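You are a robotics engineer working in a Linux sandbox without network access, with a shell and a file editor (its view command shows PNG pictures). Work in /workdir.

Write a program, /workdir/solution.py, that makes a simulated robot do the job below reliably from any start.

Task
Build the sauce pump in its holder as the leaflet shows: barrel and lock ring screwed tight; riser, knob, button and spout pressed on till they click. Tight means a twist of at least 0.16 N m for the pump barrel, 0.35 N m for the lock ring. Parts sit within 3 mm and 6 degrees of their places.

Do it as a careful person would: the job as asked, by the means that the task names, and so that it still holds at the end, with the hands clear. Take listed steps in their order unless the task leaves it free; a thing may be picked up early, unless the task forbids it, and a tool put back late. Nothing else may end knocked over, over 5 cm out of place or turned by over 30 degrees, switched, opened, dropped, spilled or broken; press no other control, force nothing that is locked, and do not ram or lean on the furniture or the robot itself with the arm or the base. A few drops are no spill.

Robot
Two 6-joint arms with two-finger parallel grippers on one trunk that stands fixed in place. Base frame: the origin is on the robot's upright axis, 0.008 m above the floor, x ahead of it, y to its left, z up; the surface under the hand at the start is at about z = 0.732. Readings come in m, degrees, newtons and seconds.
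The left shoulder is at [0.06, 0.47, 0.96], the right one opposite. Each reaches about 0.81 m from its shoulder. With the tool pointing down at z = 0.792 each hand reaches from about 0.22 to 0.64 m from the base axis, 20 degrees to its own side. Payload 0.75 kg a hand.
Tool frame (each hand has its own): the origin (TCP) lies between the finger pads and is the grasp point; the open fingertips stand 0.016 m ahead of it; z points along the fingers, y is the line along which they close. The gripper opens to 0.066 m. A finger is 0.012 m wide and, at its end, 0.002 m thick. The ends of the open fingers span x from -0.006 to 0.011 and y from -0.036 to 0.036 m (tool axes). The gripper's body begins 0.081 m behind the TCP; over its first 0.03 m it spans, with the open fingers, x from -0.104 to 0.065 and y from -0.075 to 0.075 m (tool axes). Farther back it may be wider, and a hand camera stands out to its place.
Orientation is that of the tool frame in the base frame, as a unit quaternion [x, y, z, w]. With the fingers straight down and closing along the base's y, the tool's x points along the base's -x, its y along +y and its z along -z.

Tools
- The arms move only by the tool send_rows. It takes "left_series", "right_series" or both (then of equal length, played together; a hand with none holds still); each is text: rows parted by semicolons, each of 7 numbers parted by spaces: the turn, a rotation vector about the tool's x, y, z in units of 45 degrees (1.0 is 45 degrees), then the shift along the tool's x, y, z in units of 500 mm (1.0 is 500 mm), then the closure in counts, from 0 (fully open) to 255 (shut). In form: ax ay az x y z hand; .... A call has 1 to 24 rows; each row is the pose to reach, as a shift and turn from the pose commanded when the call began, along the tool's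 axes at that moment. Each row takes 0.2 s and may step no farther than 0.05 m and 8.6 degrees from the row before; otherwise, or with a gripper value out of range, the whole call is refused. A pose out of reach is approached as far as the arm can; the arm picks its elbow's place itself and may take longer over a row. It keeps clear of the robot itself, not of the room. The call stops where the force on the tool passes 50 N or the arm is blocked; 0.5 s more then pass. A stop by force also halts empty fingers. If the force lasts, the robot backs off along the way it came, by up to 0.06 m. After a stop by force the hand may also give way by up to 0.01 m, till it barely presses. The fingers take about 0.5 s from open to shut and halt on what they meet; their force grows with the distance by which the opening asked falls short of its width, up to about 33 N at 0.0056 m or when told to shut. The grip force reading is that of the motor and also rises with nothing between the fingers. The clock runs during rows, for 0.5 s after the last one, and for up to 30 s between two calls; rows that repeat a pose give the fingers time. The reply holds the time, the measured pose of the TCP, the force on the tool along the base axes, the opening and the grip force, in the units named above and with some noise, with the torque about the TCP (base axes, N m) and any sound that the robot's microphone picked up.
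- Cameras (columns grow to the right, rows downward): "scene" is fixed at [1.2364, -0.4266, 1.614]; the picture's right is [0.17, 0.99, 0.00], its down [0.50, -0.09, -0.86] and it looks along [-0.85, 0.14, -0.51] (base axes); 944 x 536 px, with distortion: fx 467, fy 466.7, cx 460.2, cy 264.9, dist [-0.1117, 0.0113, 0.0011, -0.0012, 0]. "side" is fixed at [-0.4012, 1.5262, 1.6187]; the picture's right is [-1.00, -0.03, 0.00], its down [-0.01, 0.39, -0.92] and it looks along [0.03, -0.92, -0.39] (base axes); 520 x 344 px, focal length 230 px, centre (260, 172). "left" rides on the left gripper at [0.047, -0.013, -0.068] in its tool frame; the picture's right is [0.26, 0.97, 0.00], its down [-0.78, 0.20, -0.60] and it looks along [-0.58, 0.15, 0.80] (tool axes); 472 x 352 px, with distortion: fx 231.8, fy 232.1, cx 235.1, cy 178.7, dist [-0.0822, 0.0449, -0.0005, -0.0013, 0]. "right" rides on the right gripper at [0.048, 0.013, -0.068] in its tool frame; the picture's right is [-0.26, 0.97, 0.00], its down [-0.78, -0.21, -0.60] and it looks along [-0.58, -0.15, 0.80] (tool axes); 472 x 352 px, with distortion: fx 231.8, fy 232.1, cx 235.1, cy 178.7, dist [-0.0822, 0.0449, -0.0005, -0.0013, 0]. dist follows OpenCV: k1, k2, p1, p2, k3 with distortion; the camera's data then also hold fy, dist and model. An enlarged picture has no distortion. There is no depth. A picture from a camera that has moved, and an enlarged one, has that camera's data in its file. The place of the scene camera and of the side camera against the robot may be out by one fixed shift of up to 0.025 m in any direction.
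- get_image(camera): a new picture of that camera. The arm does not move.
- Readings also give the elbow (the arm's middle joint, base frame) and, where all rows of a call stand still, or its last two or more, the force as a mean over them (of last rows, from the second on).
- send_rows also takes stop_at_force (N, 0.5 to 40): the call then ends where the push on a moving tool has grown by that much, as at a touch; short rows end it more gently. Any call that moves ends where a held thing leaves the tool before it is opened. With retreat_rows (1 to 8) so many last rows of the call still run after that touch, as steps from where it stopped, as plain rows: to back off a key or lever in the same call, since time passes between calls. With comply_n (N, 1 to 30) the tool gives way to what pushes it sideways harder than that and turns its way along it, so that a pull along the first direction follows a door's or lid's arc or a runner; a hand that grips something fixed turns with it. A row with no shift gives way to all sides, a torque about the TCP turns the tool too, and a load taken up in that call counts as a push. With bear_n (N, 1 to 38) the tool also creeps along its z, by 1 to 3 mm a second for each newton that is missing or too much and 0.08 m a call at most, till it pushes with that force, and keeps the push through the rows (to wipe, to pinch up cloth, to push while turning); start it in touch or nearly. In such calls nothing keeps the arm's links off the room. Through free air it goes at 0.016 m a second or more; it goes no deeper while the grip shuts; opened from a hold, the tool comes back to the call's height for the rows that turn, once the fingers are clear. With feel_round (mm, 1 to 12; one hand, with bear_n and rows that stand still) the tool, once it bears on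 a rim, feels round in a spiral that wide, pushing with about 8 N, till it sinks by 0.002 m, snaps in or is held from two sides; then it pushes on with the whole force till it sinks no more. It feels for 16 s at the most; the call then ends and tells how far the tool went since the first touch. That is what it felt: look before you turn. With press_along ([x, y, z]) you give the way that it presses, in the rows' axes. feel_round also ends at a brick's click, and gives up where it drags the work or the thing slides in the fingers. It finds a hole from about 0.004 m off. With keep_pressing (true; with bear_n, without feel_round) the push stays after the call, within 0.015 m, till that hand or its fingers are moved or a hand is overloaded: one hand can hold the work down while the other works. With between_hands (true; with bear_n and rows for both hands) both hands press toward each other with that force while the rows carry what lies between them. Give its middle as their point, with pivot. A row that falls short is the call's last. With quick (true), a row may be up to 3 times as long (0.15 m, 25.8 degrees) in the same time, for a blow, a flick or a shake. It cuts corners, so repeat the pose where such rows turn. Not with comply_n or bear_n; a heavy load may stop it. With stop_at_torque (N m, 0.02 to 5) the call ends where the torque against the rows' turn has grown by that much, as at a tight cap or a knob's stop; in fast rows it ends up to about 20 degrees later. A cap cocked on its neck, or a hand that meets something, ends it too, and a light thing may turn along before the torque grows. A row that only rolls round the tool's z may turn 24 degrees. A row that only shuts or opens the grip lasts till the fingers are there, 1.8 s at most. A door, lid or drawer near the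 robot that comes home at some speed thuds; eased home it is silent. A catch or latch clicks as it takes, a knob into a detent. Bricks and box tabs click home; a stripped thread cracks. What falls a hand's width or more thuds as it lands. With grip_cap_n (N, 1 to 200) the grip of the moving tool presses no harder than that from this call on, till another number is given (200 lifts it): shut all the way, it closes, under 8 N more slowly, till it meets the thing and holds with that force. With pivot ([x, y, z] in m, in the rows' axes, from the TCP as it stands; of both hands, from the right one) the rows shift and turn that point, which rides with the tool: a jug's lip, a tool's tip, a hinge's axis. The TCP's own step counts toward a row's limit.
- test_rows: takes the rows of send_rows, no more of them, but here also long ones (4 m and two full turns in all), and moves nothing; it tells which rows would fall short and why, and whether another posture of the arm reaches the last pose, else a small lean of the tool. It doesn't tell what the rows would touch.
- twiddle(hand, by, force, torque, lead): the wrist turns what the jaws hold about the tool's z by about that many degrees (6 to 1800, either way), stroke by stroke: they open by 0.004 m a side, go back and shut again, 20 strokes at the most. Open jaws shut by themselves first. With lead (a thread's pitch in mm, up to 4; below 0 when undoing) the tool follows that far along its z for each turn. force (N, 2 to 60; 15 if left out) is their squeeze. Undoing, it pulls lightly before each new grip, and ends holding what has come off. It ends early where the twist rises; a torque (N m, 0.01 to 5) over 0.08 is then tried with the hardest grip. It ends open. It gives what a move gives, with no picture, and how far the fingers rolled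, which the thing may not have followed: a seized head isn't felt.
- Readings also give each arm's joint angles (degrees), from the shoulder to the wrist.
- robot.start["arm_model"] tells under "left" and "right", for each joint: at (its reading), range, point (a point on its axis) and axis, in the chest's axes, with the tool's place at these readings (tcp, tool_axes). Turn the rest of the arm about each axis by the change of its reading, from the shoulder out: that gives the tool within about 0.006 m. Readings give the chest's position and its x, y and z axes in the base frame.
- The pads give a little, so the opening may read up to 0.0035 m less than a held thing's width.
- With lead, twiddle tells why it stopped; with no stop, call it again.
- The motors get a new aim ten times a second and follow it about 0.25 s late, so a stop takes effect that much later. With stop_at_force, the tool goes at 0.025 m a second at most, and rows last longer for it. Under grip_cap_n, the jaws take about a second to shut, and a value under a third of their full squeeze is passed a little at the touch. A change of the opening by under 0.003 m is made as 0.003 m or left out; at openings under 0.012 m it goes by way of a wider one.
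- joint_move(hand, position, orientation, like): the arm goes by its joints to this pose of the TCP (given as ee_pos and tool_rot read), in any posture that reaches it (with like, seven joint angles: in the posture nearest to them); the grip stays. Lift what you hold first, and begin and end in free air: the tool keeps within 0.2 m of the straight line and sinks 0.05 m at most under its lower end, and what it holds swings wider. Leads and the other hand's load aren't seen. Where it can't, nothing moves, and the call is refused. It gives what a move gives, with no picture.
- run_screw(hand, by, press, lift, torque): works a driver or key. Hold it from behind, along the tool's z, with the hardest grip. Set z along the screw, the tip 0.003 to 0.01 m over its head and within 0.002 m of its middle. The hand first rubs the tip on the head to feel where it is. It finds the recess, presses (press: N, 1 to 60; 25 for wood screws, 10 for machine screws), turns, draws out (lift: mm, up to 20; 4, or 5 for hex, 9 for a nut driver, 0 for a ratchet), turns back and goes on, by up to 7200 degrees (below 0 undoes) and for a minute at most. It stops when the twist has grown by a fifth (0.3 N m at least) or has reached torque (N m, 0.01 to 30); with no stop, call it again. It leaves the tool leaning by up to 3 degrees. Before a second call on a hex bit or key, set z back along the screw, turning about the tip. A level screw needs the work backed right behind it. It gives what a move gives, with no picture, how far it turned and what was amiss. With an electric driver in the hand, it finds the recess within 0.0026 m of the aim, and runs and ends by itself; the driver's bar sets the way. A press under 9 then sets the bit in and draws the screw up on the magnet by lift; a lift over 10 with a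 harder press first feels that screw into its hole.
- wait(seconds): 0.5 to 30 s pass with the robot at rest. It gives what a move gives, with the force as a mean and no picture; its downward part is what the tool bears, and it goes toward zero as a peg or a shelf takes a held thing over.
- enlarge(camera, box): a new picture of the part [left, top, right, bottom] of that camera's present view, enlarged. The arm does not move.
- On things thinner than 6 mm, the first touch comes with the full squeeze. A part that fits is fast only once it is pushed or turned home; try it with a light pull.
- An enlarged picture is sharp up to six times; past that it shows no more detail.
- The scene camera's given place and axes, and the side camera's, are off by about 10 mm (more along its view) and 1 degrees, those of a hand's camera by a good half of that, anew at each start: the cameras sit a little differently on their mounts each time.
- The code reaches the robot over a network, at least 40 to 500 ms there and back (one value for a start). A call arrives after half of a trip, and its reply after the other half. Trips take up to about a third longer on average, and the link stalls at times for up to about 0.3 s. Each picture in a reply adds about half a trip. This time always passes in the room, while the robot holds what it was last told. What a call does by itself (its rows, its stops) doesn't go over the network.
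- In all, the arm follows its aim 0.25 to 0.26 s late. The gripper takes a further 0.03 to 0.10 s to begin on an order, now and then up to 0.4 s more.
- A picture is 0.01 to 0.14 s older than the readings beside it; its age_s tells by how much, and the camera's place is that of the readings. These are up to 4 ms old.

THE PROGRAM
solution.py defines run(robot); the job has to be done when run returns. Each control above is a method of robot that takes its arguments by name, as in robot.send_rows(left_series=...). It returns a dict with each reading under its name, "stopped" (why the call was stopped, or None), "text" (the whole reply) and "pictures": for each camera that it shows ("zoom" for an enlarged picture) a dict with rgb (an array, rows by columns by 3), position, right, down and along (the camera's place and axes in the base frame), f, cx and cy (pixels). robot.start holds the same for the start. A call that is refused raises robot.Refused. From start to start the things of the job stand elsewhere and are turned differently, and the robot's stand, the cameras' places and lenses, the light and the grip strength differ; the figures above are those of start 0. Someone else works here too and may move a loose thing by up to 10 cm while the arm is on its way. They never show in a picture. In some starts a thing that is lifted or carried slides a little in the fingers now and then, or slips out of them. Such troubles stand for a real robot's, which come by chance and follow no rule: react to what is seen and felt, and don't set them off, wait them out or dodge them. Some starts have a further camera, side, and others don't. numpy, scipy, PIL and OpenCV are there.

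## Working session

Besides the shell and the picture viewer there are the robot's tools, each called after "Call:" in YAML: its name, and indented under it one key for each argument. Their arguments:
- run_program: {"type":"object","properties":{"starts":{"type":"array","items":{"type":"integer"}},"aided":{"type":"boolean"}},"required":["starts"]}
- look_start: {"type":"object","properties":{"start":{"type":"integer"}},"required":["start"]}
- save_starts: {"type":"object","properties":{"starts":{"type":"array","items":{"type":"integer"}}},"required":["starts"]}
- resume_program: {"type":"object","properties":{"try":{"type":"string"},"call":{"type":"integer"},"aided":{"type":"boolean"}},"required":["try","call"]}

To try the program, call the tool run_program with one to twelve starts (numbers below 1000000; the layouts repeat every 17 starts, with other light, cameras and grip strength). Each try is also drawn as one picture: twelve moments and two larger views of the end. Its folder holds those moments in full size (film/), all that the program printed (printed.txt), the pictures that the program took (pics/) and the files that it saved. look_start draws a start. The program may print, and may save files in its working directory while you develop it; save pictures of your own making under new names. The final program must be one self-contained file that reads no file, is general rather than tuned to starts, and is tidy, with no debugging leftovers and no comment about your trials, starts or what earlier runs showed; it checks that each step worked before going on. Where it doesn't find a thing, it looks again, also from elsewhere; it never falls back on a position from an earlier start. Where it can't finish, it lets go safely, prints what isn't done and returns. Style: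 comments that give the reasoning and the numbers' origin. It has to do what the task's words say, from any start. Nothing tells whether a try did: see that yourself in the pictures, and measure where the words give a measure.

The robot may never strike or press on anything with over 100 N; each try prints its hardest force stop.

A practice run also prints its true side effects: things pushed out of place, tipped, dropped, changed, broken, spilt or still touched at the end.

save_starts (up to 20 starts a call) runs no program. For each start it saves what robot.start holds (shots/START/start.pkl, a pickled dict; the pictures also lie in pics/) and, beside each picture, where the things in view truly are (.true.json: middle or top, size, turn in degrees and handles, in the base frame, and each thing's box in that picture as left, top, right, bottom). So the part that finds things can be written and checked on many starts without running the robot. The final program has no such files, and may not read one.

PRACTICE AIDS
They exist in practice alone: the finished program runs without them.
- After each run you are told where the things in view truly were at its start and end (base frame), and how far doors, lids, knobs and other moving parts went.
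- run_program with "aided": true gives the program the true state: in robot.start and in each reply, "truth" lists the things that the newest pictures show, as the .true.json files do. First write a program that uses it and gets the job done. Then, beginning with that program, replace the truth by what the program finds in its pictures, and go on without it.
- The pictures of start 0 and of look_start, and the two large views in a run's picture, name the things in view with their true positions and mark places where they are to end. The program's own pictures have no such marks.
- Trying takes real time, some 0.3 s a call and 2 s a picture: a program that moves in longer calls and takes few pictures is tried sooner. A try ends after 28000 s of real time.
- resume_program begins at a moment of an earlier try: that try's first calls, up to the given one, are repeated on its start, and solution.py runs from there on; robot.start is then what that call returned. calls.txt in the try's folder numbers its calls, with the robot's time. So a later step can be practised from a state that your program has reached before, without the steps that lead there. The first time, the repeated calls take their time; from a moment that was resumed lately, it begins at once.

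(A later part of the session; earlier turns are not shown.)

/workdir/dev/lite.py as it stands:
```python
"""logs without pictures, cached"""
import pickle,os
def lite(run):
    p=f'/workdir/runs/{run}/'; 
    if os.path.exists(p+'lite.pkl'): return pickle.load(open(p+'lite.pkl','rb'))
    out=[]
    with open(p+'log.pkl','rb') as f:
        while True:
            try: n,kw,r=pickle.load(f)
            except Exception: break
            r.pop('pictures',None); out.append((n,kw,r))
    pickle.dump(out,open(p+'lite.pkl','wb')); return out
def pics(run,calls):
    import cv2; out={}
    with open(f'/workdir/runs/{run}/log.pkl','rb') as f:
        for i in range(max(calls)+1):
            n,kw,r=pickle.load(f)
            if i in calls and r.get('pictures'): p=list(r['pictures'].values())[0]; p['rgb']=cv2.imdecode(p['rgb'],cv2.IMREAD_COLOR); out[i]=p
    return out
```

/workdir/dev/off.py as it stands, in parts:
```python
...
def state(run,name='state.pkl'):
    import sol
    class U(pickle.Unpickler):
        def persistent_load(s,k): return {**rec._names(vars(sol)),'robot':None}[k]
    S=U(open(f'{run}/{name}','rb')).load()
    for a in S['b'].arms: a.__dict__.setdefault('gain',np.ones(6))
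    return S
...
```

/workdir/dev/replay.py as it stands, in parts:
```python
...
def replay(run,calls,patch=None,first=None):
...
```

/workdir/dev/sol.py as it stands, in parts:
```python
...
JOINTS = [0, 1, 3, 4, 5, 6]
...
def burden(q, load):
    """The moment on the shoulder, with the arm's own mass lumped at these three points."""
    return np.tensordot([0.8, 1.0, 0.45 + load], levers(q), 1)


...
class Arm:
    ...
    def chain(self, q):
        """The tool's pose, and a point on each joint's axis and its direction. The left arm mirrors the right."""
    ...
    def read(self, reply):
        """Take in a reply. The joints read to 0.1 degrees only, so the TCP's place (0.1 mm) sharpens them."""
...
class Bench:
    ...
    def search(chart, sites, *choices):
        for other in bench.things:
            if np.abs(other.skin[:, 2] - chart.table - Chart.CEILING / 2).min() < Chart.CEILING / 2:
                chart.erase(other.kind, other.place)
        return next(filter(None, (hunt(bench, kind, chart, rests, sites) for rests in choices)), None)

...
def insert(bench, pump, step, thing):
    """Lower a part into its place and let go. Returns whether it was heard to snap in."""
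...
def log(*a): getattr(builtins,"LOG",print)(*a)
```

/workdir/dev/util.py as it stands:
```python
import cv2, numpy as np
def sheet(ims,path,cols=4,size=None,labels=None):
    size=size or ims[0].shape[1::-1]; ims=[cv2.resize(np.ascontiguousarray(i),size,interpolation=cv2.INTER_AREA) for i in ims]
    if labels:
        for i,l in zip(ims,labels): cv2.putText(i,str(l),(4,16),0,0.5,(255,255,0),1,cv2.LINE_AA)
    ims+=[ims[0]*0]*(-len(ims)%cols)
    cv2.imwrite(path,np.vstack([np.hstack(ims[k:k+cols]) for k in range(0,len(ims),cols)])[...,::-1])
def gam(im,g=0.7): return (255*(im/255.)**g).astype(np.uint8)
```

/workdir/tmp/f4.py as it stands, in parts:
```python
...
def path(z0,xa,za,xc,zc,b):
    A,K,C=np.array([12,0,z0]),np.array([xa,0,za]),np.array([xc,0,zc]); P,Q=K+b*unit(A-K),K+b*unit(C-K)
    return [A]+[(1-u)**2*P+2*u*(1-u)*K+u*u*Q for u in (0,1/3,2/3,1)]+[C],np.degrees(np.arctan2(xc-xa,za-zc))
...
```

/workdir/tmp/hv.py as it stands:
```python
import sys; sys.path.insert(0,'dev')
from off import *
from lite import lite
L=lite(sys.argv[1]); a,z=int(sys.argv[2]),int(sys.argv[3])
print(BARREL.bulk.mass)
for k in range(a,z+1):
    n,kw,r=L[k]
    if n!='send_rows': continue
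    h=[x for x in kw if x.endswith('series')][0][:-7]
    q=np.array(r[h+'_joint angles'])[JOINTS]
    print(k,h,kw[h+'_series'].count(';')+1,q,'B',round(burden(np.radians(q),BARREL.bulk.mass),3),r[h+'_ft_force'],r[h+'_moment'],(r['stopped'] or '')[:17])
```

```bash
cd /workdir && export OMP_NUM_THREADS=1 && sed -i 's/round(burden(np.radians(q),BARREL.bulk.mass),3)/round(float(burden(np.radians(q),BARREL.bulk.mass)),3)/' tmp/hv.py; python3 tmp/hv.py 054_start100 217 290; sed -n 75,226p src/l_plan.py
```

```text
0.3998258118583011
218 right 1 [29.6 41.8 72.2 33.9 59.2 99.9] B 1.186 [-0.9, -0.5, -4.1] [0.08, -0.09, -0.05] 
219 right 15 [ 68.6  62.   43.4 -25.9  98.6 135. ] B 1.247 [0.0, 2.1, 1.7] [-0.15, -0.04, -0.02] 
221 right 17 [ 66.8  61.5  51.5 -27.6  91.4 136.9] B 1.223 [4.7, 12.7, -2.9] [-0.13, 0.08, -0.08] 
222 right 13 [ 66.9  61.5  51.8 -27.2  91.4 136.8] B 1.221 [4.9, 10.8, -2.1] [-0.1, 0.09, -0.06] 
223 right 1 [ 66.9  61.3  52.3 -27.4  91.1 137.1] B 1.219 [0.0, 2.2, 0.5] [0.17, -0.04, 0.04] 
224 right 4 [ 67.   60.9  52.9 -27.1  93.1 135.9] B 1.21 [9.4, 23.3, -17.1] [0.13, -0.06, 0.07] 
226 right 24 [ 66.9  60.9  53.1 -26.9  96.1 134.1] B 1.201 [1.2, 1.2, -3.9] [-0.16, -0.06, -0.02] stopped in row 4 
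227 right 24 [ 66.9  60.6  53.3 -26.9  98.5 132.6] B 1.194 [2.0, 3.6, -5.3] [-0.19, -0.05, -0.03] stopped in row 6 
228 right 24 [ 66.9  60.1  53.  -26.8 102.1 130.2] B 1.188 [1.6, 4.8, -5.0] [-0.17, -0.06, -0.02] stopped in row 6 
229 right 24 [35.1 50.4 70.6 35.9 94.9 44.6] B 1.107 [-3.0, -3.1, -2.8] [-0.01, 0.11, 0.01] 
230 right 1 [35.1 50.4 70.6 35.9 94.8 44.6] B 1.107 [-3.2, -2.3, -3.7] [-0.01, 0.1, 0.05] 
232 right 6 [35.  50.7 71.3 36.2 94.3 44. ] B 1.103 [2.4, 0.7, -3.2] [-0.08, 0.07, 0.08] 
233 right 6 [35.  51.2 71.3 36.2 94.  43.9] B 1.104 [-6.0, -3.3, -3.1] [-0.06, 0.06, 0.08] 
234 right 6 [35.  51.8 71.1 36.2 93.8 43.7] B 1.105 [-3.2, -3.3, -2.9] [-0.08, 0.04, 0.12] 
235 right 6 [35.  52.1 71.1 36.2 93.4 43.4] B 1.106 [-4.3, -3.3, -3.3] [-0.1, 0.09, 0.14] 
236 right 6 [34.9 52.5 71.1 36.2 93.3 43.1] B 1.106 [-4.9, -2.9, -3.2] [-0.06, 0.1, 0.13] 
237 right 6 [34.9 53.1 71.1 36.2 92.9 43. ] B 1.106 [-6.9, -5.0, -2.6] [-0.05, 0.02, 0.03] 
238 right 6 [34.9 53.7 70.7 36.2 92.7 42.8] B 1.109 [-7.7, -5.8, -2.8] [-0.06, 0.05, 0.13] 
239 right 6 [34.9 54.  70.7 36.2 92.4 42.7] B 1.109 [-4.3, -4.8, -0.5] [-0.2, 0.12, 0.12] 
240 right 6 [34.9 54.  70.7 36.3 92.4 42.7] B 1.109 [-8.6, -7.6, 2.6] [-0.25, 0.02, 0.04] 
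241 right 6 [34.9 54.1 70.5 36.3 92.5 42.8] B 1.11 [-8.0, -6.4, 1.6] [-0.05, 0.02, -0.02] 
242 right 6 [34.9 54.1 70.6 36.4 92.5 42.8] B 1.11 [-4.8, -3.0, 2.3] [-0.12, 0.14, -0.01] 
243 right 6 [34.9 54.1 70.6 36.4 92.5 42.9] B 1.11 [-1.6, -2.7, 7.0] [-0.28, 0.25, 0.08] 
244 right 2 [34.9 54.1 70.6 36.4 92.5 42.9] B 1.11 [1.9, 2.4, -3.1] [-0.07, 0.14, -0.02] 
245 right 1 [34.9 54.1 70.6 36.4 92.5 42.8] B 1.11 [2.8, 1.2, -3.1] [-0.01, 0.07, 0.0] 
246 right 10 [ 30.7  56.   55.8  35.  104.7  46.7] B 1.173 [-10.7, -6.7, 1.4] [0.11, -0.11, -0.08] 
247 right 5 [ 30.7  49.2  51.2  37.4 113.4  53.1] B 1.163 [-1.6, -0.1, -3.8] [0.03, -0.18, -0.08] 
248 right 20 [ 57.4  36.2  76.1 -11.3  84.9 149.5] B 1.062 [1.4, 2.2, 3.0] [-0.08, 0.08, -0.04] 
250 right 17 [ 56.4  37.8  81.4 -12.4  77.9 150. ] B 1.049 [0.5, 2.2, 2.4] [-0.08, 0.11, -0.06] 
251 right 1 [ 56.4  37.8  81.6 -12.5  77.7 150.1] B 1.048 [2.3, 4.9, 11.3] [-0.22, 0.44, -0.12] 
252 right 4 [ 56.4  35.   79.9 -12.   81.8 149.3] B 1.042 [0.4, 0.1, -11.2] [0.06, -0.09, 0.05] 
254 right 24 [45.1 48.3 50.8  1.4 62.4  0.8] B 1.301 [1.9, 2.0, -3.2] [-0.08, 0.09, -0.02] 
255 right 2 [45.1 48.3 51.   1.4 62.1  0.8] B 1.301 [1.4, 2.5, -2.9] [-0.17, 0.1, 0.02] 
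257 right 13 [39.2 46.  57.6  4.3 59.4 -6.4] B 1.271 [17.4, 15.7, -5.5] [-0.09, 0.15, -0.01] 
259 right 6 [45.2 48.3 50.2  1.1 62.8  0.8] B 1.303 [-10.7, -10.7, -6.7] [0.15, -0.09, -0.02] 
260 right 11 [45.2 48.8 52.3  1.4 59.6  0.8] B 1.304 [2.2, 1.5, -2.8] [-0.19, 0.12, -0.03] 
261 right 16 [45.2 48.8 51.7  1.3 60.2  0.8] B 1.305 [2.0, 2.5, -2.9] [-0.14, 0.1, 0.02] 
262 right 16 [45.3 48.8 52.4  1.3 59.3  0.9] B 1.304 [2.5, 2.5, -2.8] [-0.12, 0.12, -0.05] 
263 right 16 [45.3 48.8 51.9  1.5 59.8  0.5] B 1.305 [-2.3, -1.7, -4.7] [-0.03, 0.1, 0.02] 
264 right 6 [45.3 49.  51.9  1.5 59.7  0.7] B 1.306 [-1.9, -1.3, -2.9] [-0.12, 0.13, 0.02] 
265 right 6 [45.3 49.  52.4  1.3 59.   0.6] B 1.305 [-6.6, -7.1, -0.8] [0.15, -0.16, -0.01] 
266 right 6 [45.3 49.  52.4  1.3 59.   0.6] B 1.305 [-5.2, -5.3, -0.4] [-0.26, 0.08, -0.02] 
267 right 6 [45.2 49.1 52.2  1.4 59.3  0.6] B 1.306 [-9.7, -9.2, -0.9] [-0.03, -0.19, 0.01] 
268 right 6 [45.2 49.1 52.3  1.5 59.   0.6] B 1.306 [-0.5, -0.5, 1.1] [-0.26, 0.13, 0.05] 
269 right 6 [45.2 49.1 52.3  1.5 59.   0.6] B 1.306 [1.6, 1.9, 2.7] [-0.04, 0.03, -0.03] 
270 right 14 [45.2 49.4 51.8  1.4 59.2  0.9] B 1.308 [3.1, 4.0, 1.2] [-0.22, 0.1, -0.02] 
271 right 14 [45.2 49.  52.4  1.4 59.   0.4] B 1.305 [0.8, 0.0, -1.0] [-0.21, 0.12, 0.03] 
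272 right 14 [45.3 49.  52.5  1.3 58.7  1. ] B 1.306 [2.1, 1.5, 0.9] [-0.13, 0.11, -0.02] 
274 right 14 [45.3 49.1 50.7  1.5 62.1  0.8] B 1.305 [5.2, 5.5, -12.5] [0.06, -0.11, 0.03] 
275 right 14 [45.3 49.1 48.6  1.5 64.4  0.7] B 1.307 [8.2, 8.6, -13.0] [0.15, -0.09, -0.05] 
276 right 3 [45.3 49.1 49.1  1.3 63.3  0.7] B 1.308 [20.7, 21.5, -8.7] [-0.12, 0.15, 0.0] 
278 right 4 [45.6 52.7 38.8  0.  73.   1.2] B 1.329 [-12.2, -12.9, -7.6] [0.13, -0.04, 0.0] 
280 right 16 [43.5 52.7 42.2  1.  71.3 -1.3] B 1.322 [-5.1, -5.8, -6.0] [0.08, -0.14, 0.0] stopped in row 8 
281 right 3 [45.8 54.  36.7  0.3 74.5  1.7] B 1.335 [-11.9, -12.4, -7.8] [0.14, -0.09, 0.05] 
283 right 16 [48.5 53.9 40.6 -0.8 72.7  4.6] B 1.327 [-4.6, -5.6, -5.2] [0.08, -0.16, -0.04] stopped in row 10
284 right 2 [45.3 54.  36.3  0.7 74.6  1.1] B 1.336 [12.9, 12.6, -6.1] [-0.13, 0.07, -0.05] 
286 right 15 [48.  53.9 41.3 -0.3 72.2  3.9] B 1.326 [-7.3, -7.8, -7.0] [0.08, -0.13, 0.0] stopped in row 9 
287 right 24 [48.3 54.  34.6 -0.5 82.5 11.8] B 1.318 [-5.7, -6.0, -6.2] [-0.04, -0.02, -0.05] stopped in row 11
    def __init__(self, place, cost=0.0, lift=0.025, opening=OPENING, rest=None):
        self.place, self.cost, self.lift, self.opening, self.rest = place, cost, lift, opening, rest or self


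# An arm's tool on a part at a stop. grip is the number of the entry of grips().
Hold = namedtuple("Hold", "cost stop arm grip tool width gap")


def holds_at(bench, kind, stop, tools, widths, arms, step=SPINS.step):
    """The holds that the arms reach on a part there. Upright hands with level fingers cost the least."""
    tools = stop.place @ symmetries(kind, step)[:, None] @ tools
    numbers = np.broadcast_to(np.arange(len(widths)), tools.shape[:2])
    lean, skew = np.degrees(np.arccos(-tools[..., 2, 2].clip(-1, 1))), np.degrees(np.arcsin(tools[..., 2, 1].clip(-1, 1)))
    keep = (lean < 66) & (np.abs(skew) < 50)
    tools, numbers, cost = tools[keep], numbers[keep], (lean[keep] / 35) ** 2 + np.abs(skew[keep] / 12) ** 1.5
    gaps = np.minimum(widths + stop.opening, FULL_GAP)
    tips = (tools[:, 2, :3] @ finger_corners(0).T).min(-1) - np.abs(tools[:, 2, 1]) * gaps[numbers] / 2
    body = (tools[:, 2, :3] @ HAND_BODY.points.T).min(-1) - 8 * MM
    room = np.minimum(tips, body) + tools[:, 2, 3] - min(bench.table, apply(stop.place, kind.shape.points)[:, 2].min())
    # A part held far from its centre of mass swings round between the pads.
    lever = np.cross(apply(stop.place, kind.bulk.centre) - tools[:, :3, 3] - 8 * MM * tools[:, :3, 2], tools[:, :3, 1])[:, 2]
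    cost += stop.cost + 3 * ramp(room, 1.5 * MM, -2 * MM) ** 2 + (lever / (28 * MM)) ** 2
    tools, numbers, cost = (column[room > -2 * MM] for column in (tools, numbers, cost))
    lifted = tools.copy()
    lifted[:, 2, 3] += stop.lift
    found = []
    for arm in arms:
        q, fine = arm.solve(np.array([tools, lifted, drawn_back(tools, 0.04)]))
        total = cost + strain(q).max(0) + 6 * ramp(burden(q[0], kind.bulk.mass), HEAVY - 0.05, HEAVY + 0.15) ** 2
        found += [Hold(total[k], stop, arm, numbers[k], tools[k], widths[numbers[k]], gaps[numbers[k]])
                  for k in np.nonzero(fine.all(0))[0]]
    return found


def picks(bench, thing):
    """The holds on a part where it lies. In a tight spot the fingers may open less widely."""
    return [hold for stop in (Stop(thing.place), Stop(thing.place, 1.5, opening=OPENING / 2))
            for hold in holds_at(bench, thing.kind, stop, *grips(thing.kind)[:2], bench.arms, 5)]


def puts(bench, stop):
    """The holds that bring the held part to a stop."""
    return holds_at(bench, bench.held.kind, stop, inverse(bench.grip)[None], np.array([bench.width]), [bench.working])


def elbow_room(points, tool, width, wide):
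    """The least distance of these points from the hand, shut there and open on its way in and out."""
    local, room = apply(inverse(tool), points), 1
    local = local[(local[:, 2] < 0.03) & np.all(np.abs(local[:, :2]) < np.where(local[:, 2:] < -0.05, 0.14, 0.07), axis=1)]
    for shift, gap in ((0, wide), (0, width), (0.015 * UP, wide), (0.04 * UP, wide), (-0.03 * tool[2, :3], width)):
        if room < GRAZE or not len(local):
            break
        fingers, body = hand_clearance(local + shift, gap)
        room = min(room, fingers, body - 8 * MM)
    return room


def crowding(points, hold):
    """A cost for things near a hold."""
    room = elbow_room(points, hold.tool, hold.width, hold.gap)
    return 2 * ramp(room, 8 * MM, 0) ** 2 + 12 * ramp(room, 0.3 * MM, GRAZE) if room > GRAZE else np.inf


def free_stops(bench, thing):
    """Stops on free spots of the table, well within reach and away from the holder."""
    cell, stops = 5 * MM, []
    spots = np.stack(np.meshgrid(np.arange(0.18, 0.72, cell), np.arange(-0.52, 0.52, cell)), -1)
    room = cKDTree(np.vstack([bench.obstacles(thing)[:, :2], *bench.shunned])).query(spots)[0]
    # The pump's lid will overhang the holder, and bar the way to what lies behind it.
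    beside = spots - next(other for other in bench.things if other.kind is HOLDER).middle[:2]
    room = np.min([room, bench.margin(spots) - 0.01, np.hypot(beside[..., 0].clip(max=0), beside[..., 1]) - 0.11], axis=0)
    # One spot in each strip of the table, so that each arm has some, and some serve both.
    strips = np.digitize(spots[..., 1], [-0.22, -0.1, 0, 0.1, 0.22])
    handy = np.all(np.abs(spots - [0.445, 0]) < [0.175, 0.42], axis=-1)
    for rest in thing.kind.rests:
        plain = thing.kind.symmetry != "none" and abs(rest[2, 2]) > 0.99
        leanings, turns = thing.kind.leanings(rest), [pose(rot_z(yaw)) for yaw in range(0, 360, 45)]
        if plain:
            leanings, turns = [turn @ leaning for leaning in leanings[:1] for turn in turns], turns[:1]
        opening = 2 * OPENING if plain and thing.kind in (BARREL, RISER) else OPENING  # so as not to catch the collar
        for turn in turns:
            footprint = cv2.convexHull((apply(turn @ rest, thing.shape.points)[:, :2] / cell + 20.5).astype(np.int32))
            spare = cv2.erode(room, cv2.fillConvexPoly(np.zeros((41, 41), np.uint8), footprint, 1))
            merit = np.where(handy & (spare > 15 * MM), np.minimum(spare, 0.06) - np.abs(spots - [0.38, 0]) @ [0.1, 0.05], -1)
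            for strip in np.unique(strips[merit > -1]):
                k = np.unravel_index(np.where(strips == strip, merit, -1).argmax(), merit.shape)
                # What lies on its side may roll.
                cost = STOPOVER + 2 * ramp(spare[k], 0.06, 0) + 1.5 * (rest[2, 2] < 0.99)
                spot = shifted(turn, [*spots[k], bench.table])
                settled = Stop(spot @ rest, cost, opening=opening)
                stops += [settled] + [Stop(spot @ leaning, cost + 1, rest=settled) for leaning in leanings]
    return stops


def cheapest_chain(bench, thing, goal, stopovers, aside):
    """An A* search from the part as it is to the goal; with aside, by way of a stopover. Returns cost and first hold.

    Nodes are stops, and pairs of an arm and a grip. Holds are tested for crowding only once they are the cheapest.
    """
    kind, points = thing.kind, bench.obstacles(thing)
    tools, widths, costs = grips(kind)
    queue, order, links, done = [], itertools.count(), {}, set()
    for stop in [goal, *stopovers]:
        for hold in holds_at(bench, kind, stop, tools, widths, bench.arms):
            links.setdefault(stop, []).append(hold)
            for early in (False,) if stop is goal else (False, True):
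                links.setdefault((hold.arm, hold.grip, early), []).append(hold)
    last_leg = min([hold.cost for hold in links.get(goal, ())], default=0)

    @cache
    def near(x, y):
        return points[np.linalg.norm(points[:, :2] - [x, y], axis=1) < 0.18 + 2 * (points[:, 2] - bench.table)]

    def offer(cost, node, first, untested):
        if node not in done and cost < np.inf:
            heappush(queue, (cost + last_leg * (node is not goal), next(order), cost, node, first, untested))

    if bench.held:
        for stop in stopovers if aside else [goal, *stopovers]:
            for hold in puts(bench, stop):
                offer(hold.cost, stop.rest, hold, hold)
    else:
        for hold in picks(bench, thing):
            offer(hold.cost + costs[hold.grip], (hold.arm, hold.grip, aside), hold, hold)
    while queue:
        cost, node, first, untested = heappop(queue)[2:]
        if node in done:
            continue
        if untested:
            offer(cost + crowding(near(*untested.tool[:2, 3].round(1)), untested), node, first, None)
        elif node is goal:
            return cost, first
        else:
            done.add(node)
            for hold in links.get(node, ()):
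                if node is hold.stop:
                    offer(cost + hold.cost - node.cost + costs[hold.grip], (hold.arm, hold.grip, False), first, hold)
                else:
                    offer(cost + hold.cost, hold.stop.rest, first, hold)
    return np.inf, None


def next_hold(bench, thing, goal, aside):
    """Where to take a part next, or to put it if it is held, on its way to the goal."""
    cost, first = cheapest_chain(bench, thing, goal, [], aside)
    if cost > STOPOVER + 1.5:
        last_resort = [Stop(bench.origin, 5 * STOPOVER, opening=OPENING / 2)] if bench.held else []
        cost, first = cheapest_chain(bench, thing, goal, free_stops(bench, thing) + last_resort, aside)
    log("plan", thing.kind.name, round(cost, 1))
    if first is None:
        raise Barred(f"the hands find no way to bring the {thing.kind.name} there")
    return firstTraceback (most recent call last):
  File "/workdir/tmp/hv.py", line 7, in <module>
    n,kw,r=L[k]
           ~^^^
IndexError: list index out of range
```

```bash
cd /workdir && export OMP_NUM_THREADS=1 && cat > tmp/hw.py <<'E'
import sys,re; sys.path.insert(0,'dev')
from off import *
from lite import lite
rows=[]
for p in sorted(glob.glob('runs/0*')):
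    run=p[5:]
    if int(run[:3])<43 or not os.path.exists(p+'/s2.pkl'): continue
    T=open(p+'/log.txt').read(); m=re.search(r'\[(\d+)\] STEP 3.*?(\[(\d+)\]  stroke|\Z)',T,re.S)
    if not m: continue
    F=[float(x) for l in m[0].split('\n') if ' path' in l for x in re.findall(r'F(-?\d+)',l)[:1]]
    L=lite(run); a=int(m[1]); z=int(m[3] or len(L)-1)
    W=[];B={'left':0,'right':0}
    for n,kw,r in L[a:z]:
        if n!='send_rows': continue
        h=[x for x in kw if x.endswith('series')][0][:-7]
        if kw[h+'_series'].endswith('255') and r[h+'_finger_gap']>.03:
            B[h]=max(B[h],float(burden(np.radians(np.array(r[h+'_joint angles'])[JOINTS]),.4)))
            if kw[h+'_series'].count(';')>9: W.append(r[h+'_ft_force'][2])
    try: st=[round(x.stickiness[1],2) for x in state(p,'s2.pkl')['b'].arms]
    except Exception as e: st=None
    print(run,'W',np.round(np.median(W),1) if W else None,'B',[round(x,2) for x in B.values()],st and [float(x) for x in st],'blocked',sum(bool(r.get('stopped')) and 'blocked' in r['stopped'] for n,kw,r in L),flush=True)
E
python3 tmp/hw.py 2>&1 | awk '{printf "%s | ", $0; if(NR%2==0) print ""}'
```

```text
044_start41 W 1.8 B [1.29, 0] [0.81, 0.95] blocked 2 | 044_start43 W 2.6 B [1.43, 0] [0.98, 1.1] blocked 0 | 
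044_start44 W 0.0 B [1.17, 1.21] [1.0, 1.1] blocked 0 | 044_start45 W 0.8 B [0, 1.27] [0.85, 1.1] blocked 0 | 
044_start46 W 0.6 B [1.32, 0] [1.07, 1.16] blocked 0 | 044_start47 W -1.1 B [1.34, 0] [0.92, 1.04] blocked 0 | 
044_start48 W -1.8 B [1.17, 0] [0.92, 1.04] blocked 0 | 044_start53 W 0.5 B [1.15, 0] [1.01, 1.11] blocked 0 | 
044_start55 W -0.5 B [0, 1.31] [1.01, 1.1] blocked 0 | 045_start49 W -1.2 B [0, 1.33] [0.97, 1.13] blocked 0 | 
045_start50 W -0.9 B [1.29, 0] [0.84, 1.01] blocked 0 | 045_start51 W 0.9 B [1.28, 0] [1.03, 0.96] blocked 0 | 
045_start52 W -1.0 B [1.34, 0] [0.89, 1.08] blocked 0 | 045_start54 W 0.0 B [1.13, 0] [1.01, 0.96] blocked 0 | 
045_start57 W -0.6 B [1.35, 0] [0.96, 1.07] blocked 0 | 045_start58 W -1.0 B [1.28, 0] [1.03, 0.95] blocked 0 | 
045_start59 W 1.3 B [1.3, 0] [0.92, 1.19] blocked 0 | 045_start60 W 0.3 B [1.4, 0] [1.0, 1.13] blocked 0 | 
045_start73 W -2.9 B [1.24, 0] [1.06, 0.98] blocked 0 | 046_start61 W -1.4 B [1.28, 1.12] [0.92, 1.15] blocked 0 | 
046_start63 W -1.2 B [1.31, 0] [1.02, 1.05] blocked 0 | 046_start64 W 0.5 B [1.39, 0] [0.9, 1.12] blocked 0 | 
046_start65 W -1.3 B [1.16, 0] [0.86, 1.01] blocked 0 | 046_start68 W 0.0 B [1.28, 0] [1.03, 1.11] blocked 0 | 
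046_start69 W -0.5 B [1.35, 0] [0.93, 1.05] blocked 0 | 046_start70 W 1.0 B [1.15, 0] [1.1, 0.94] blocked 0 | 
046_start72 W 0.6 B [0, 1.31] [0.99, 1.04] blocked 0 | 046_start77 W -1.8 B [1.37, 0] [0.92, 1.08] blocked 0 | 
050_start66 W 0.1 B [0, 1.27] [0.98, 1.16] blocked 0 | 050_start67 W -0.5 B [1.3, 0] [0.9, 0.96] blocked 0 | 
050_start71 W -1.8 B [1.13, 0] [0.98, 0.95] blocked 0 | 050_start74 W -0.1 B [1.36, 0] [0.93, 1.06] blocked 0 | 
050_start75 W -0.7 B [1.27, 0] [1.01, 0.86] blocked 0 | 050_start78 W 1.1 B [1.23, 1.13] [0.99, 1.17] blocked 0 | 
050_start79 W 1.9 B [0, 1.27] [0.92, 1.09] blocked 0 | 050_start90 W 0.0 B [1.24, 0] [1.04, 0.86] blocked 0 | 
050_start94 W 2.4 B [1.4, 0] [0.96, 1.16] blocked 0 | 051_start76 W 1.5 B [1.39, 0] [1.01, 1.12] blocked 0 | 
051_start79 W 0.5 B [0, 1.28] [0.85, 1.08] blocked 0 | 051_start80 W -0.5 B [1.31, 0] [1.07, 1.13] blocked 0 | 
051_start81 W -0.9 B [1.38, 0] [0.87, 1.06] blocked 0 | 051_start82 W -0.8 B [1.21, 0] [0.98, 1.08] blocked 0 | 
051_start83 W 1.2 B [0, 1.34] [1.09, 1.15] blocked 0 | 051_start84 W -1.5 B [1.29, 0] [0.87, 0.83] blocked 0 | 
051_start85 W -0.1 B [1.29, 0] [0.96, 0.97] blocked 0 | 051_start90 W 0.8 B [1.25, 0] [1.05, 0.97] blocked 0 | 
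051_start94 W 0.5 B [1.37, 0] [0.94, 1.05] blocked 0 | 054_start100 W -4.3 B [0, 1.34] [1.03, 1.11] blocked 7 | 
054_start104 W 0.1 B [1.15, 0] [1.06, 0.95] blocked 0 | 054_start110 W 1.7 B [1.32, 0] [0.82, 1.16] blocked 0 | 
054_start111 W -0.9 B [1.4, 0] [0.89, 1.15] blocked 0 | 054_start112 W 0.7 B [1.24, 1.12] [1.0, 1.09] blocked 0 | 
054_start113 W 0.0 B [0, 1.27] [0.81, 1.09] blocked 0 | 054_start114 W 0.0 B [1.31, 0] [1.0, 1.13] blocked 0 | 
054_start115 W -3.1 B [1.35, 0] [0.85, 1.03] blocked 0 | 054_start116 W 0.8 B [1.15, 0] [0.87, 1.05] blocked 0 | 
054_start81 W -0.8 B [1.38, 0] [0.95, 1.01] blocked 0 | 
```

```bash
cd /workdir && export OMP_NUM_THREADS=1 && cat > tmp/hx.py <<'E'
import sys; sys.path.insert(0,'dev')
from replay import *
import numpy as np
np.set_printoptions(precision=1,suppress=True,linewidth=200)
run,a,z=sys.argv[1],int(sys.argv[2]),int(sys.argv[3])
def patch(G,R):
    r0=G['Arm'].read; last=[0]
    def read(s,reply):
        r0(s,reply)
        if R.calls>=a:
            T,J,A=s.chain(s.motors); tau=np.cross(A,T[:3,3]-J)@s.force+A@s.moment
            print(R.calls,'dt',round(reply['time_s']-last[0],1),'q',np.degrees(s.motors[[1,2,4]]),'q-aim',np.degrees(s.motors-s.aim)[[1,2,4]],'tau',tau[[1,2,4]],'own',round(9.81*float(G['burden'](s.motors,0)),1),'lev',(100*G['levers'](s.motors)).round(),'load',round(s.load,1),(reply['stopped'] or '')[:17],[l for l in reply['text'].split('\n') if 'allow' in l or 'longer' in l][:1] if len(sys.argv)>4 else '')
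        last[0]=reply['time_s']
    G['Arm'].read=read
replay(run,[z],patch,a)
E
python3 tmp/hx.py 054_start100 222 287 | grep -v "^23[3-9]\|^24[0-3]\|^26[5-9]"
```

```text
222 dt 3.4 q [61.48 51.84 91.46] q-aim [ 2.44 -0.27  0.19] tau [-1.08 -2.77 -2.2 ] own 10.0 lev [29. 57. 49.] load 0  
223 dt 1.7 q [61.28 52.33 91.14] q-aim [ 2.22  0.26 -0.13] tau [-0.8  -0.84 -0.5 ] own 10.0 lev [29. 57. 49.] load 0  
224 dt 1.5 q [60.88 52.97 93.19] q-aim [ 6.35  0.35 -0.66] tau [ 3.47 -3.86 -6.17] own 10.0 lev [29. 57. 48.] load 0.4  
226 dt 2.4 q [60.89 53.08 96.08] q-aim [ 22.26 -16.79  45.73] tau [ 1.69  0.4  -0.52] own 9.9 lev [29. 57. 47.] load 0.4 stopped in row 4  
pump barrel: the arm met something
227 dt 2.1 q [60.56 53.35 98.58] q-aim [ 24.22 -16.13  47.72] tau [ 1.91 -0.02 -1.08] own 9.9 lev [29. 56. 47.] load 0.4 stopped in row 6  
pump barrel: the arm met something
228 dt 2.2 q [ 60.03  53.02 102.16] q-aim [ 23.69 -16.47  51.31] tau [ 1.6  -0.34 -1.23] own 9.9 lev [29. 57. 46.] load 0.4 stopped in row 6  
pump barrel: the arm met something
229 dt 7.8 q [50.39 70.62 94.92] q-aim [-0.45 -0.11  0.39] tau [1.88 1.74 0.48] own 9.2 lev [27. 53. 43.] load 0.4  
230 dt 0.9 q [50.39 70.67 94.87] q-aim [-0.44 -0.06  0.34] tau [2.22 1.8  0.33] own 9.2 lev [27. 53. 43.] load 0.4  
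232 dt 2.5 q [50.66 71.35 94.37] q-aim [-0.07  0.04 -0.26] tau [ 1.13 -0.08 -0.63] own 9.1 lev [27. 52. 43.] load 0.4  
244 dt 1.3 q [54.06 70.61 92.53] q-aim [1.39 0.41 0.01] tau [ 0.98 -0.26 -0.72] own 9.2 lev [28. 52. 43.] load 0  
245 dt 1.1 q [54.06 70.61 92.53] q-aim [1.39 0.41 0.01] tau [ 0.88 -0.37 -0.78] own 9.2 lev [28. 52. 43.] load 0  
246 dt 2.8 q [ 55.91  55.78 104.74] q-aim [-0.53  0.81 -0.24] tau [0.73 2.62 2.08] own 9.7 lev [28. 56. 46.] load 0  
247 dt 2.1 q [ 49.15  51.22 113.45] q-aim [2.78 0.26 0.03] tau [ 1.61  0.82 -0.35] own 9.6 lev [27. 56. 46.] load 0  
248 dt 4.8 q [36.12 76.15 84.98] q-aim [ 0.01 -0.22  0.4 ] tau [-1.47 -1.33 -0.2 ] own 8.7 lev [23. 50. 45.] load 0  
250 dt 4.7 q [37.76 81.45 77.96] q-aim [ 0.04 -0.21  0.36] tau [-1.2  -1.07 -0.13] own 8.6 lev [23. 49. 44.] load 0  
251 dt 1.7 q [37.73 81.65 77.77] q-aim [-0.04  0.02  0.12] tau [-5.21 -3.68  0.06] own 8.6 lev [23. 49. 44.] load 0  
252 dt 1.5 q [34.93 79.93 81.86] q-aim [ 3.36  0.75 -0.17] tau [ 4.77  2.23 -0.81] own 8.5 lev [22. 49. 44.] load 0.4  
254 dt 6.3 q [48.25 50.84 62.46] q-aim [0.54 0.77 0.31] tau [ 1.89  0.62 -0.2 ] own 10.3 lev [26. 56. 62.] load 0.4  
255 dt 1.2 q [48.28 51.05 62.16] q-aim [0.57 0.98 0.01] tau [ 1.77  0.58 -0.15] own 10.3 lev [26. 56. 62.] load 0.4  
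257 dt 4.1 q [45.95 57.59 59.41] q-aim [5.08 0.11 0.35] tau [ 1.29 -4.   -3.97] own 10.1 lev [26. 55. 61.] load 0.4  
259 dt 2.4 q [48.24 50.2  62.82] q-aim [0.19 0.9  0.49] tau [5.2  5.78 3.12] own 10.3 lev [26. 56. 62.] load 0.4  
260 dt 3.0 q [48.77 52.35 59.66] q-aim [ 0.05  0.78 -0.17] tau [ 1.73  0.58 -0.09] own 10.3 lev [27. 56. 63.] load 0.4  
261 dt 3.9 q [48.77 51.74 60.25] q-aim [0.04 0.23 0.39] tau [ 1.7   0.44 -0.24] own 10.3 lev [27. 56. 63.] load 0.4  
262 dt 4.0 q [48.77 52.44 59.35] q-aim [ 0.03  0.92 -0.49] tau [ 1.59  0.31 -0.31] own 10.3 lev [27. 56. 63.] load 0.4  
263 dt 3.9 q [48.76 51.92 59.84] q-aim [ 0.02  0.47 -0.06] tau [3.29 2.48 0.94] own 10.3 lev [27. 56. 63.] load 0.4  
264 dt 2.0 q [48.99 51.96 59.77] q-aim [0.04 0.28 0.4 ] tau [2.2  1.78 0.8 ] own 10.3 lev [27. 56. 63.] load 0.4  
270 dt 3.6 q [49.31 51.82 59.26] q-aim [ 0.12 -0.34  0.52] tau [-1.01 -1.44 -0.8 ] own 10.4 lev [27. 56. 63.] load 0.4  
271 dt 3.6 q [49.   52.44 59.03] q-aim [-0.04 -0.15  0.57] tau [0.81 0.45 0.19] own 10.3 lev [27. 56. 63.] load 0.4  
272 dt 3.5 q [48.97 52.51 58.72] q-aim [ 0.05 -0.45  0.5 ] tau [-0.64 -0.79 -0.37] own 10.3 lev [27. 56. 63.] load 0.4  
274 dt 4.3 q [49.04 50.68 62.11] q-aim [ 4.94  1.25 -0.1 ] tau [ 7.01  2.54 -0.78] own 10.3 lev [27. 56. 62.] load 0.4  
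275 dt 3.6 q [49.06 48.62 64.44] q-aim [5.51 0.65 0.34] tau [ 7.01  1.76 -1.63] own 10.4 lev [27. 56. 62.] load 0.4  
pump barrel: it has shifted in the fingers
276 dt 1.4 q [49.04 49.1  63.33] q-aim [ 5.31 -0.45  0.7 ] tau [ 3.24 -3.59 -4.91] own 10.4 lev [27. 56. 63.] load 0.4  
278 dt 2.2 q [52.65 38.79 73.02] q-aim [-1.25  1.73 -0.85] tau [5.82 6.11 3.7 ] own 10.6 lev [27. 57. 63.] load 0.4  
280 dt 2.9 q [52.66 42.18 71.3 ] q-aim [ 9.33 -5.6   2.79] tau [4.23 3.61 1.62] own 10.5 lev [27. 57. 62.] load 0.4 stopped in row 8  
pump barrel: the arm met something
281 dt 1.4 q [53.98 36.74 74.57] q-aim [-0.09 -0.11  0.51] tau [5.93 5.96 3.55] own 10.6 lev [28. 58. 63.] load 0.4  
283 dt 3.4 q [53.88 40.63 72.74] q-aim [ 8.74 -4.18  2.23] tau [3.71 3.2  1.47] own 10.6 lev [28. 58. 62.] load 0.4 stopped in row 10 
pump barrel: the arm met something
284 dt 1.3 q [53.99 36.32 74.63] q-aim [ 3.33 -0.52  0.58] tau [ 2.78 -1.22 -3.02] own 10.6 lev [28. 58. 63.] load 0.4  
286 dt 3.0 q [53.87 41.33 72.25] q-aim [ 8.93 -3.44  1.89] tau [5.19 4.62 2.24] own 10.6 lev [28. 58. 62.] load 0.4 stopped in row 9  
pump barrel: the arm met something
054_start100 replay ended 286 Trouble('the arm met something')
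```

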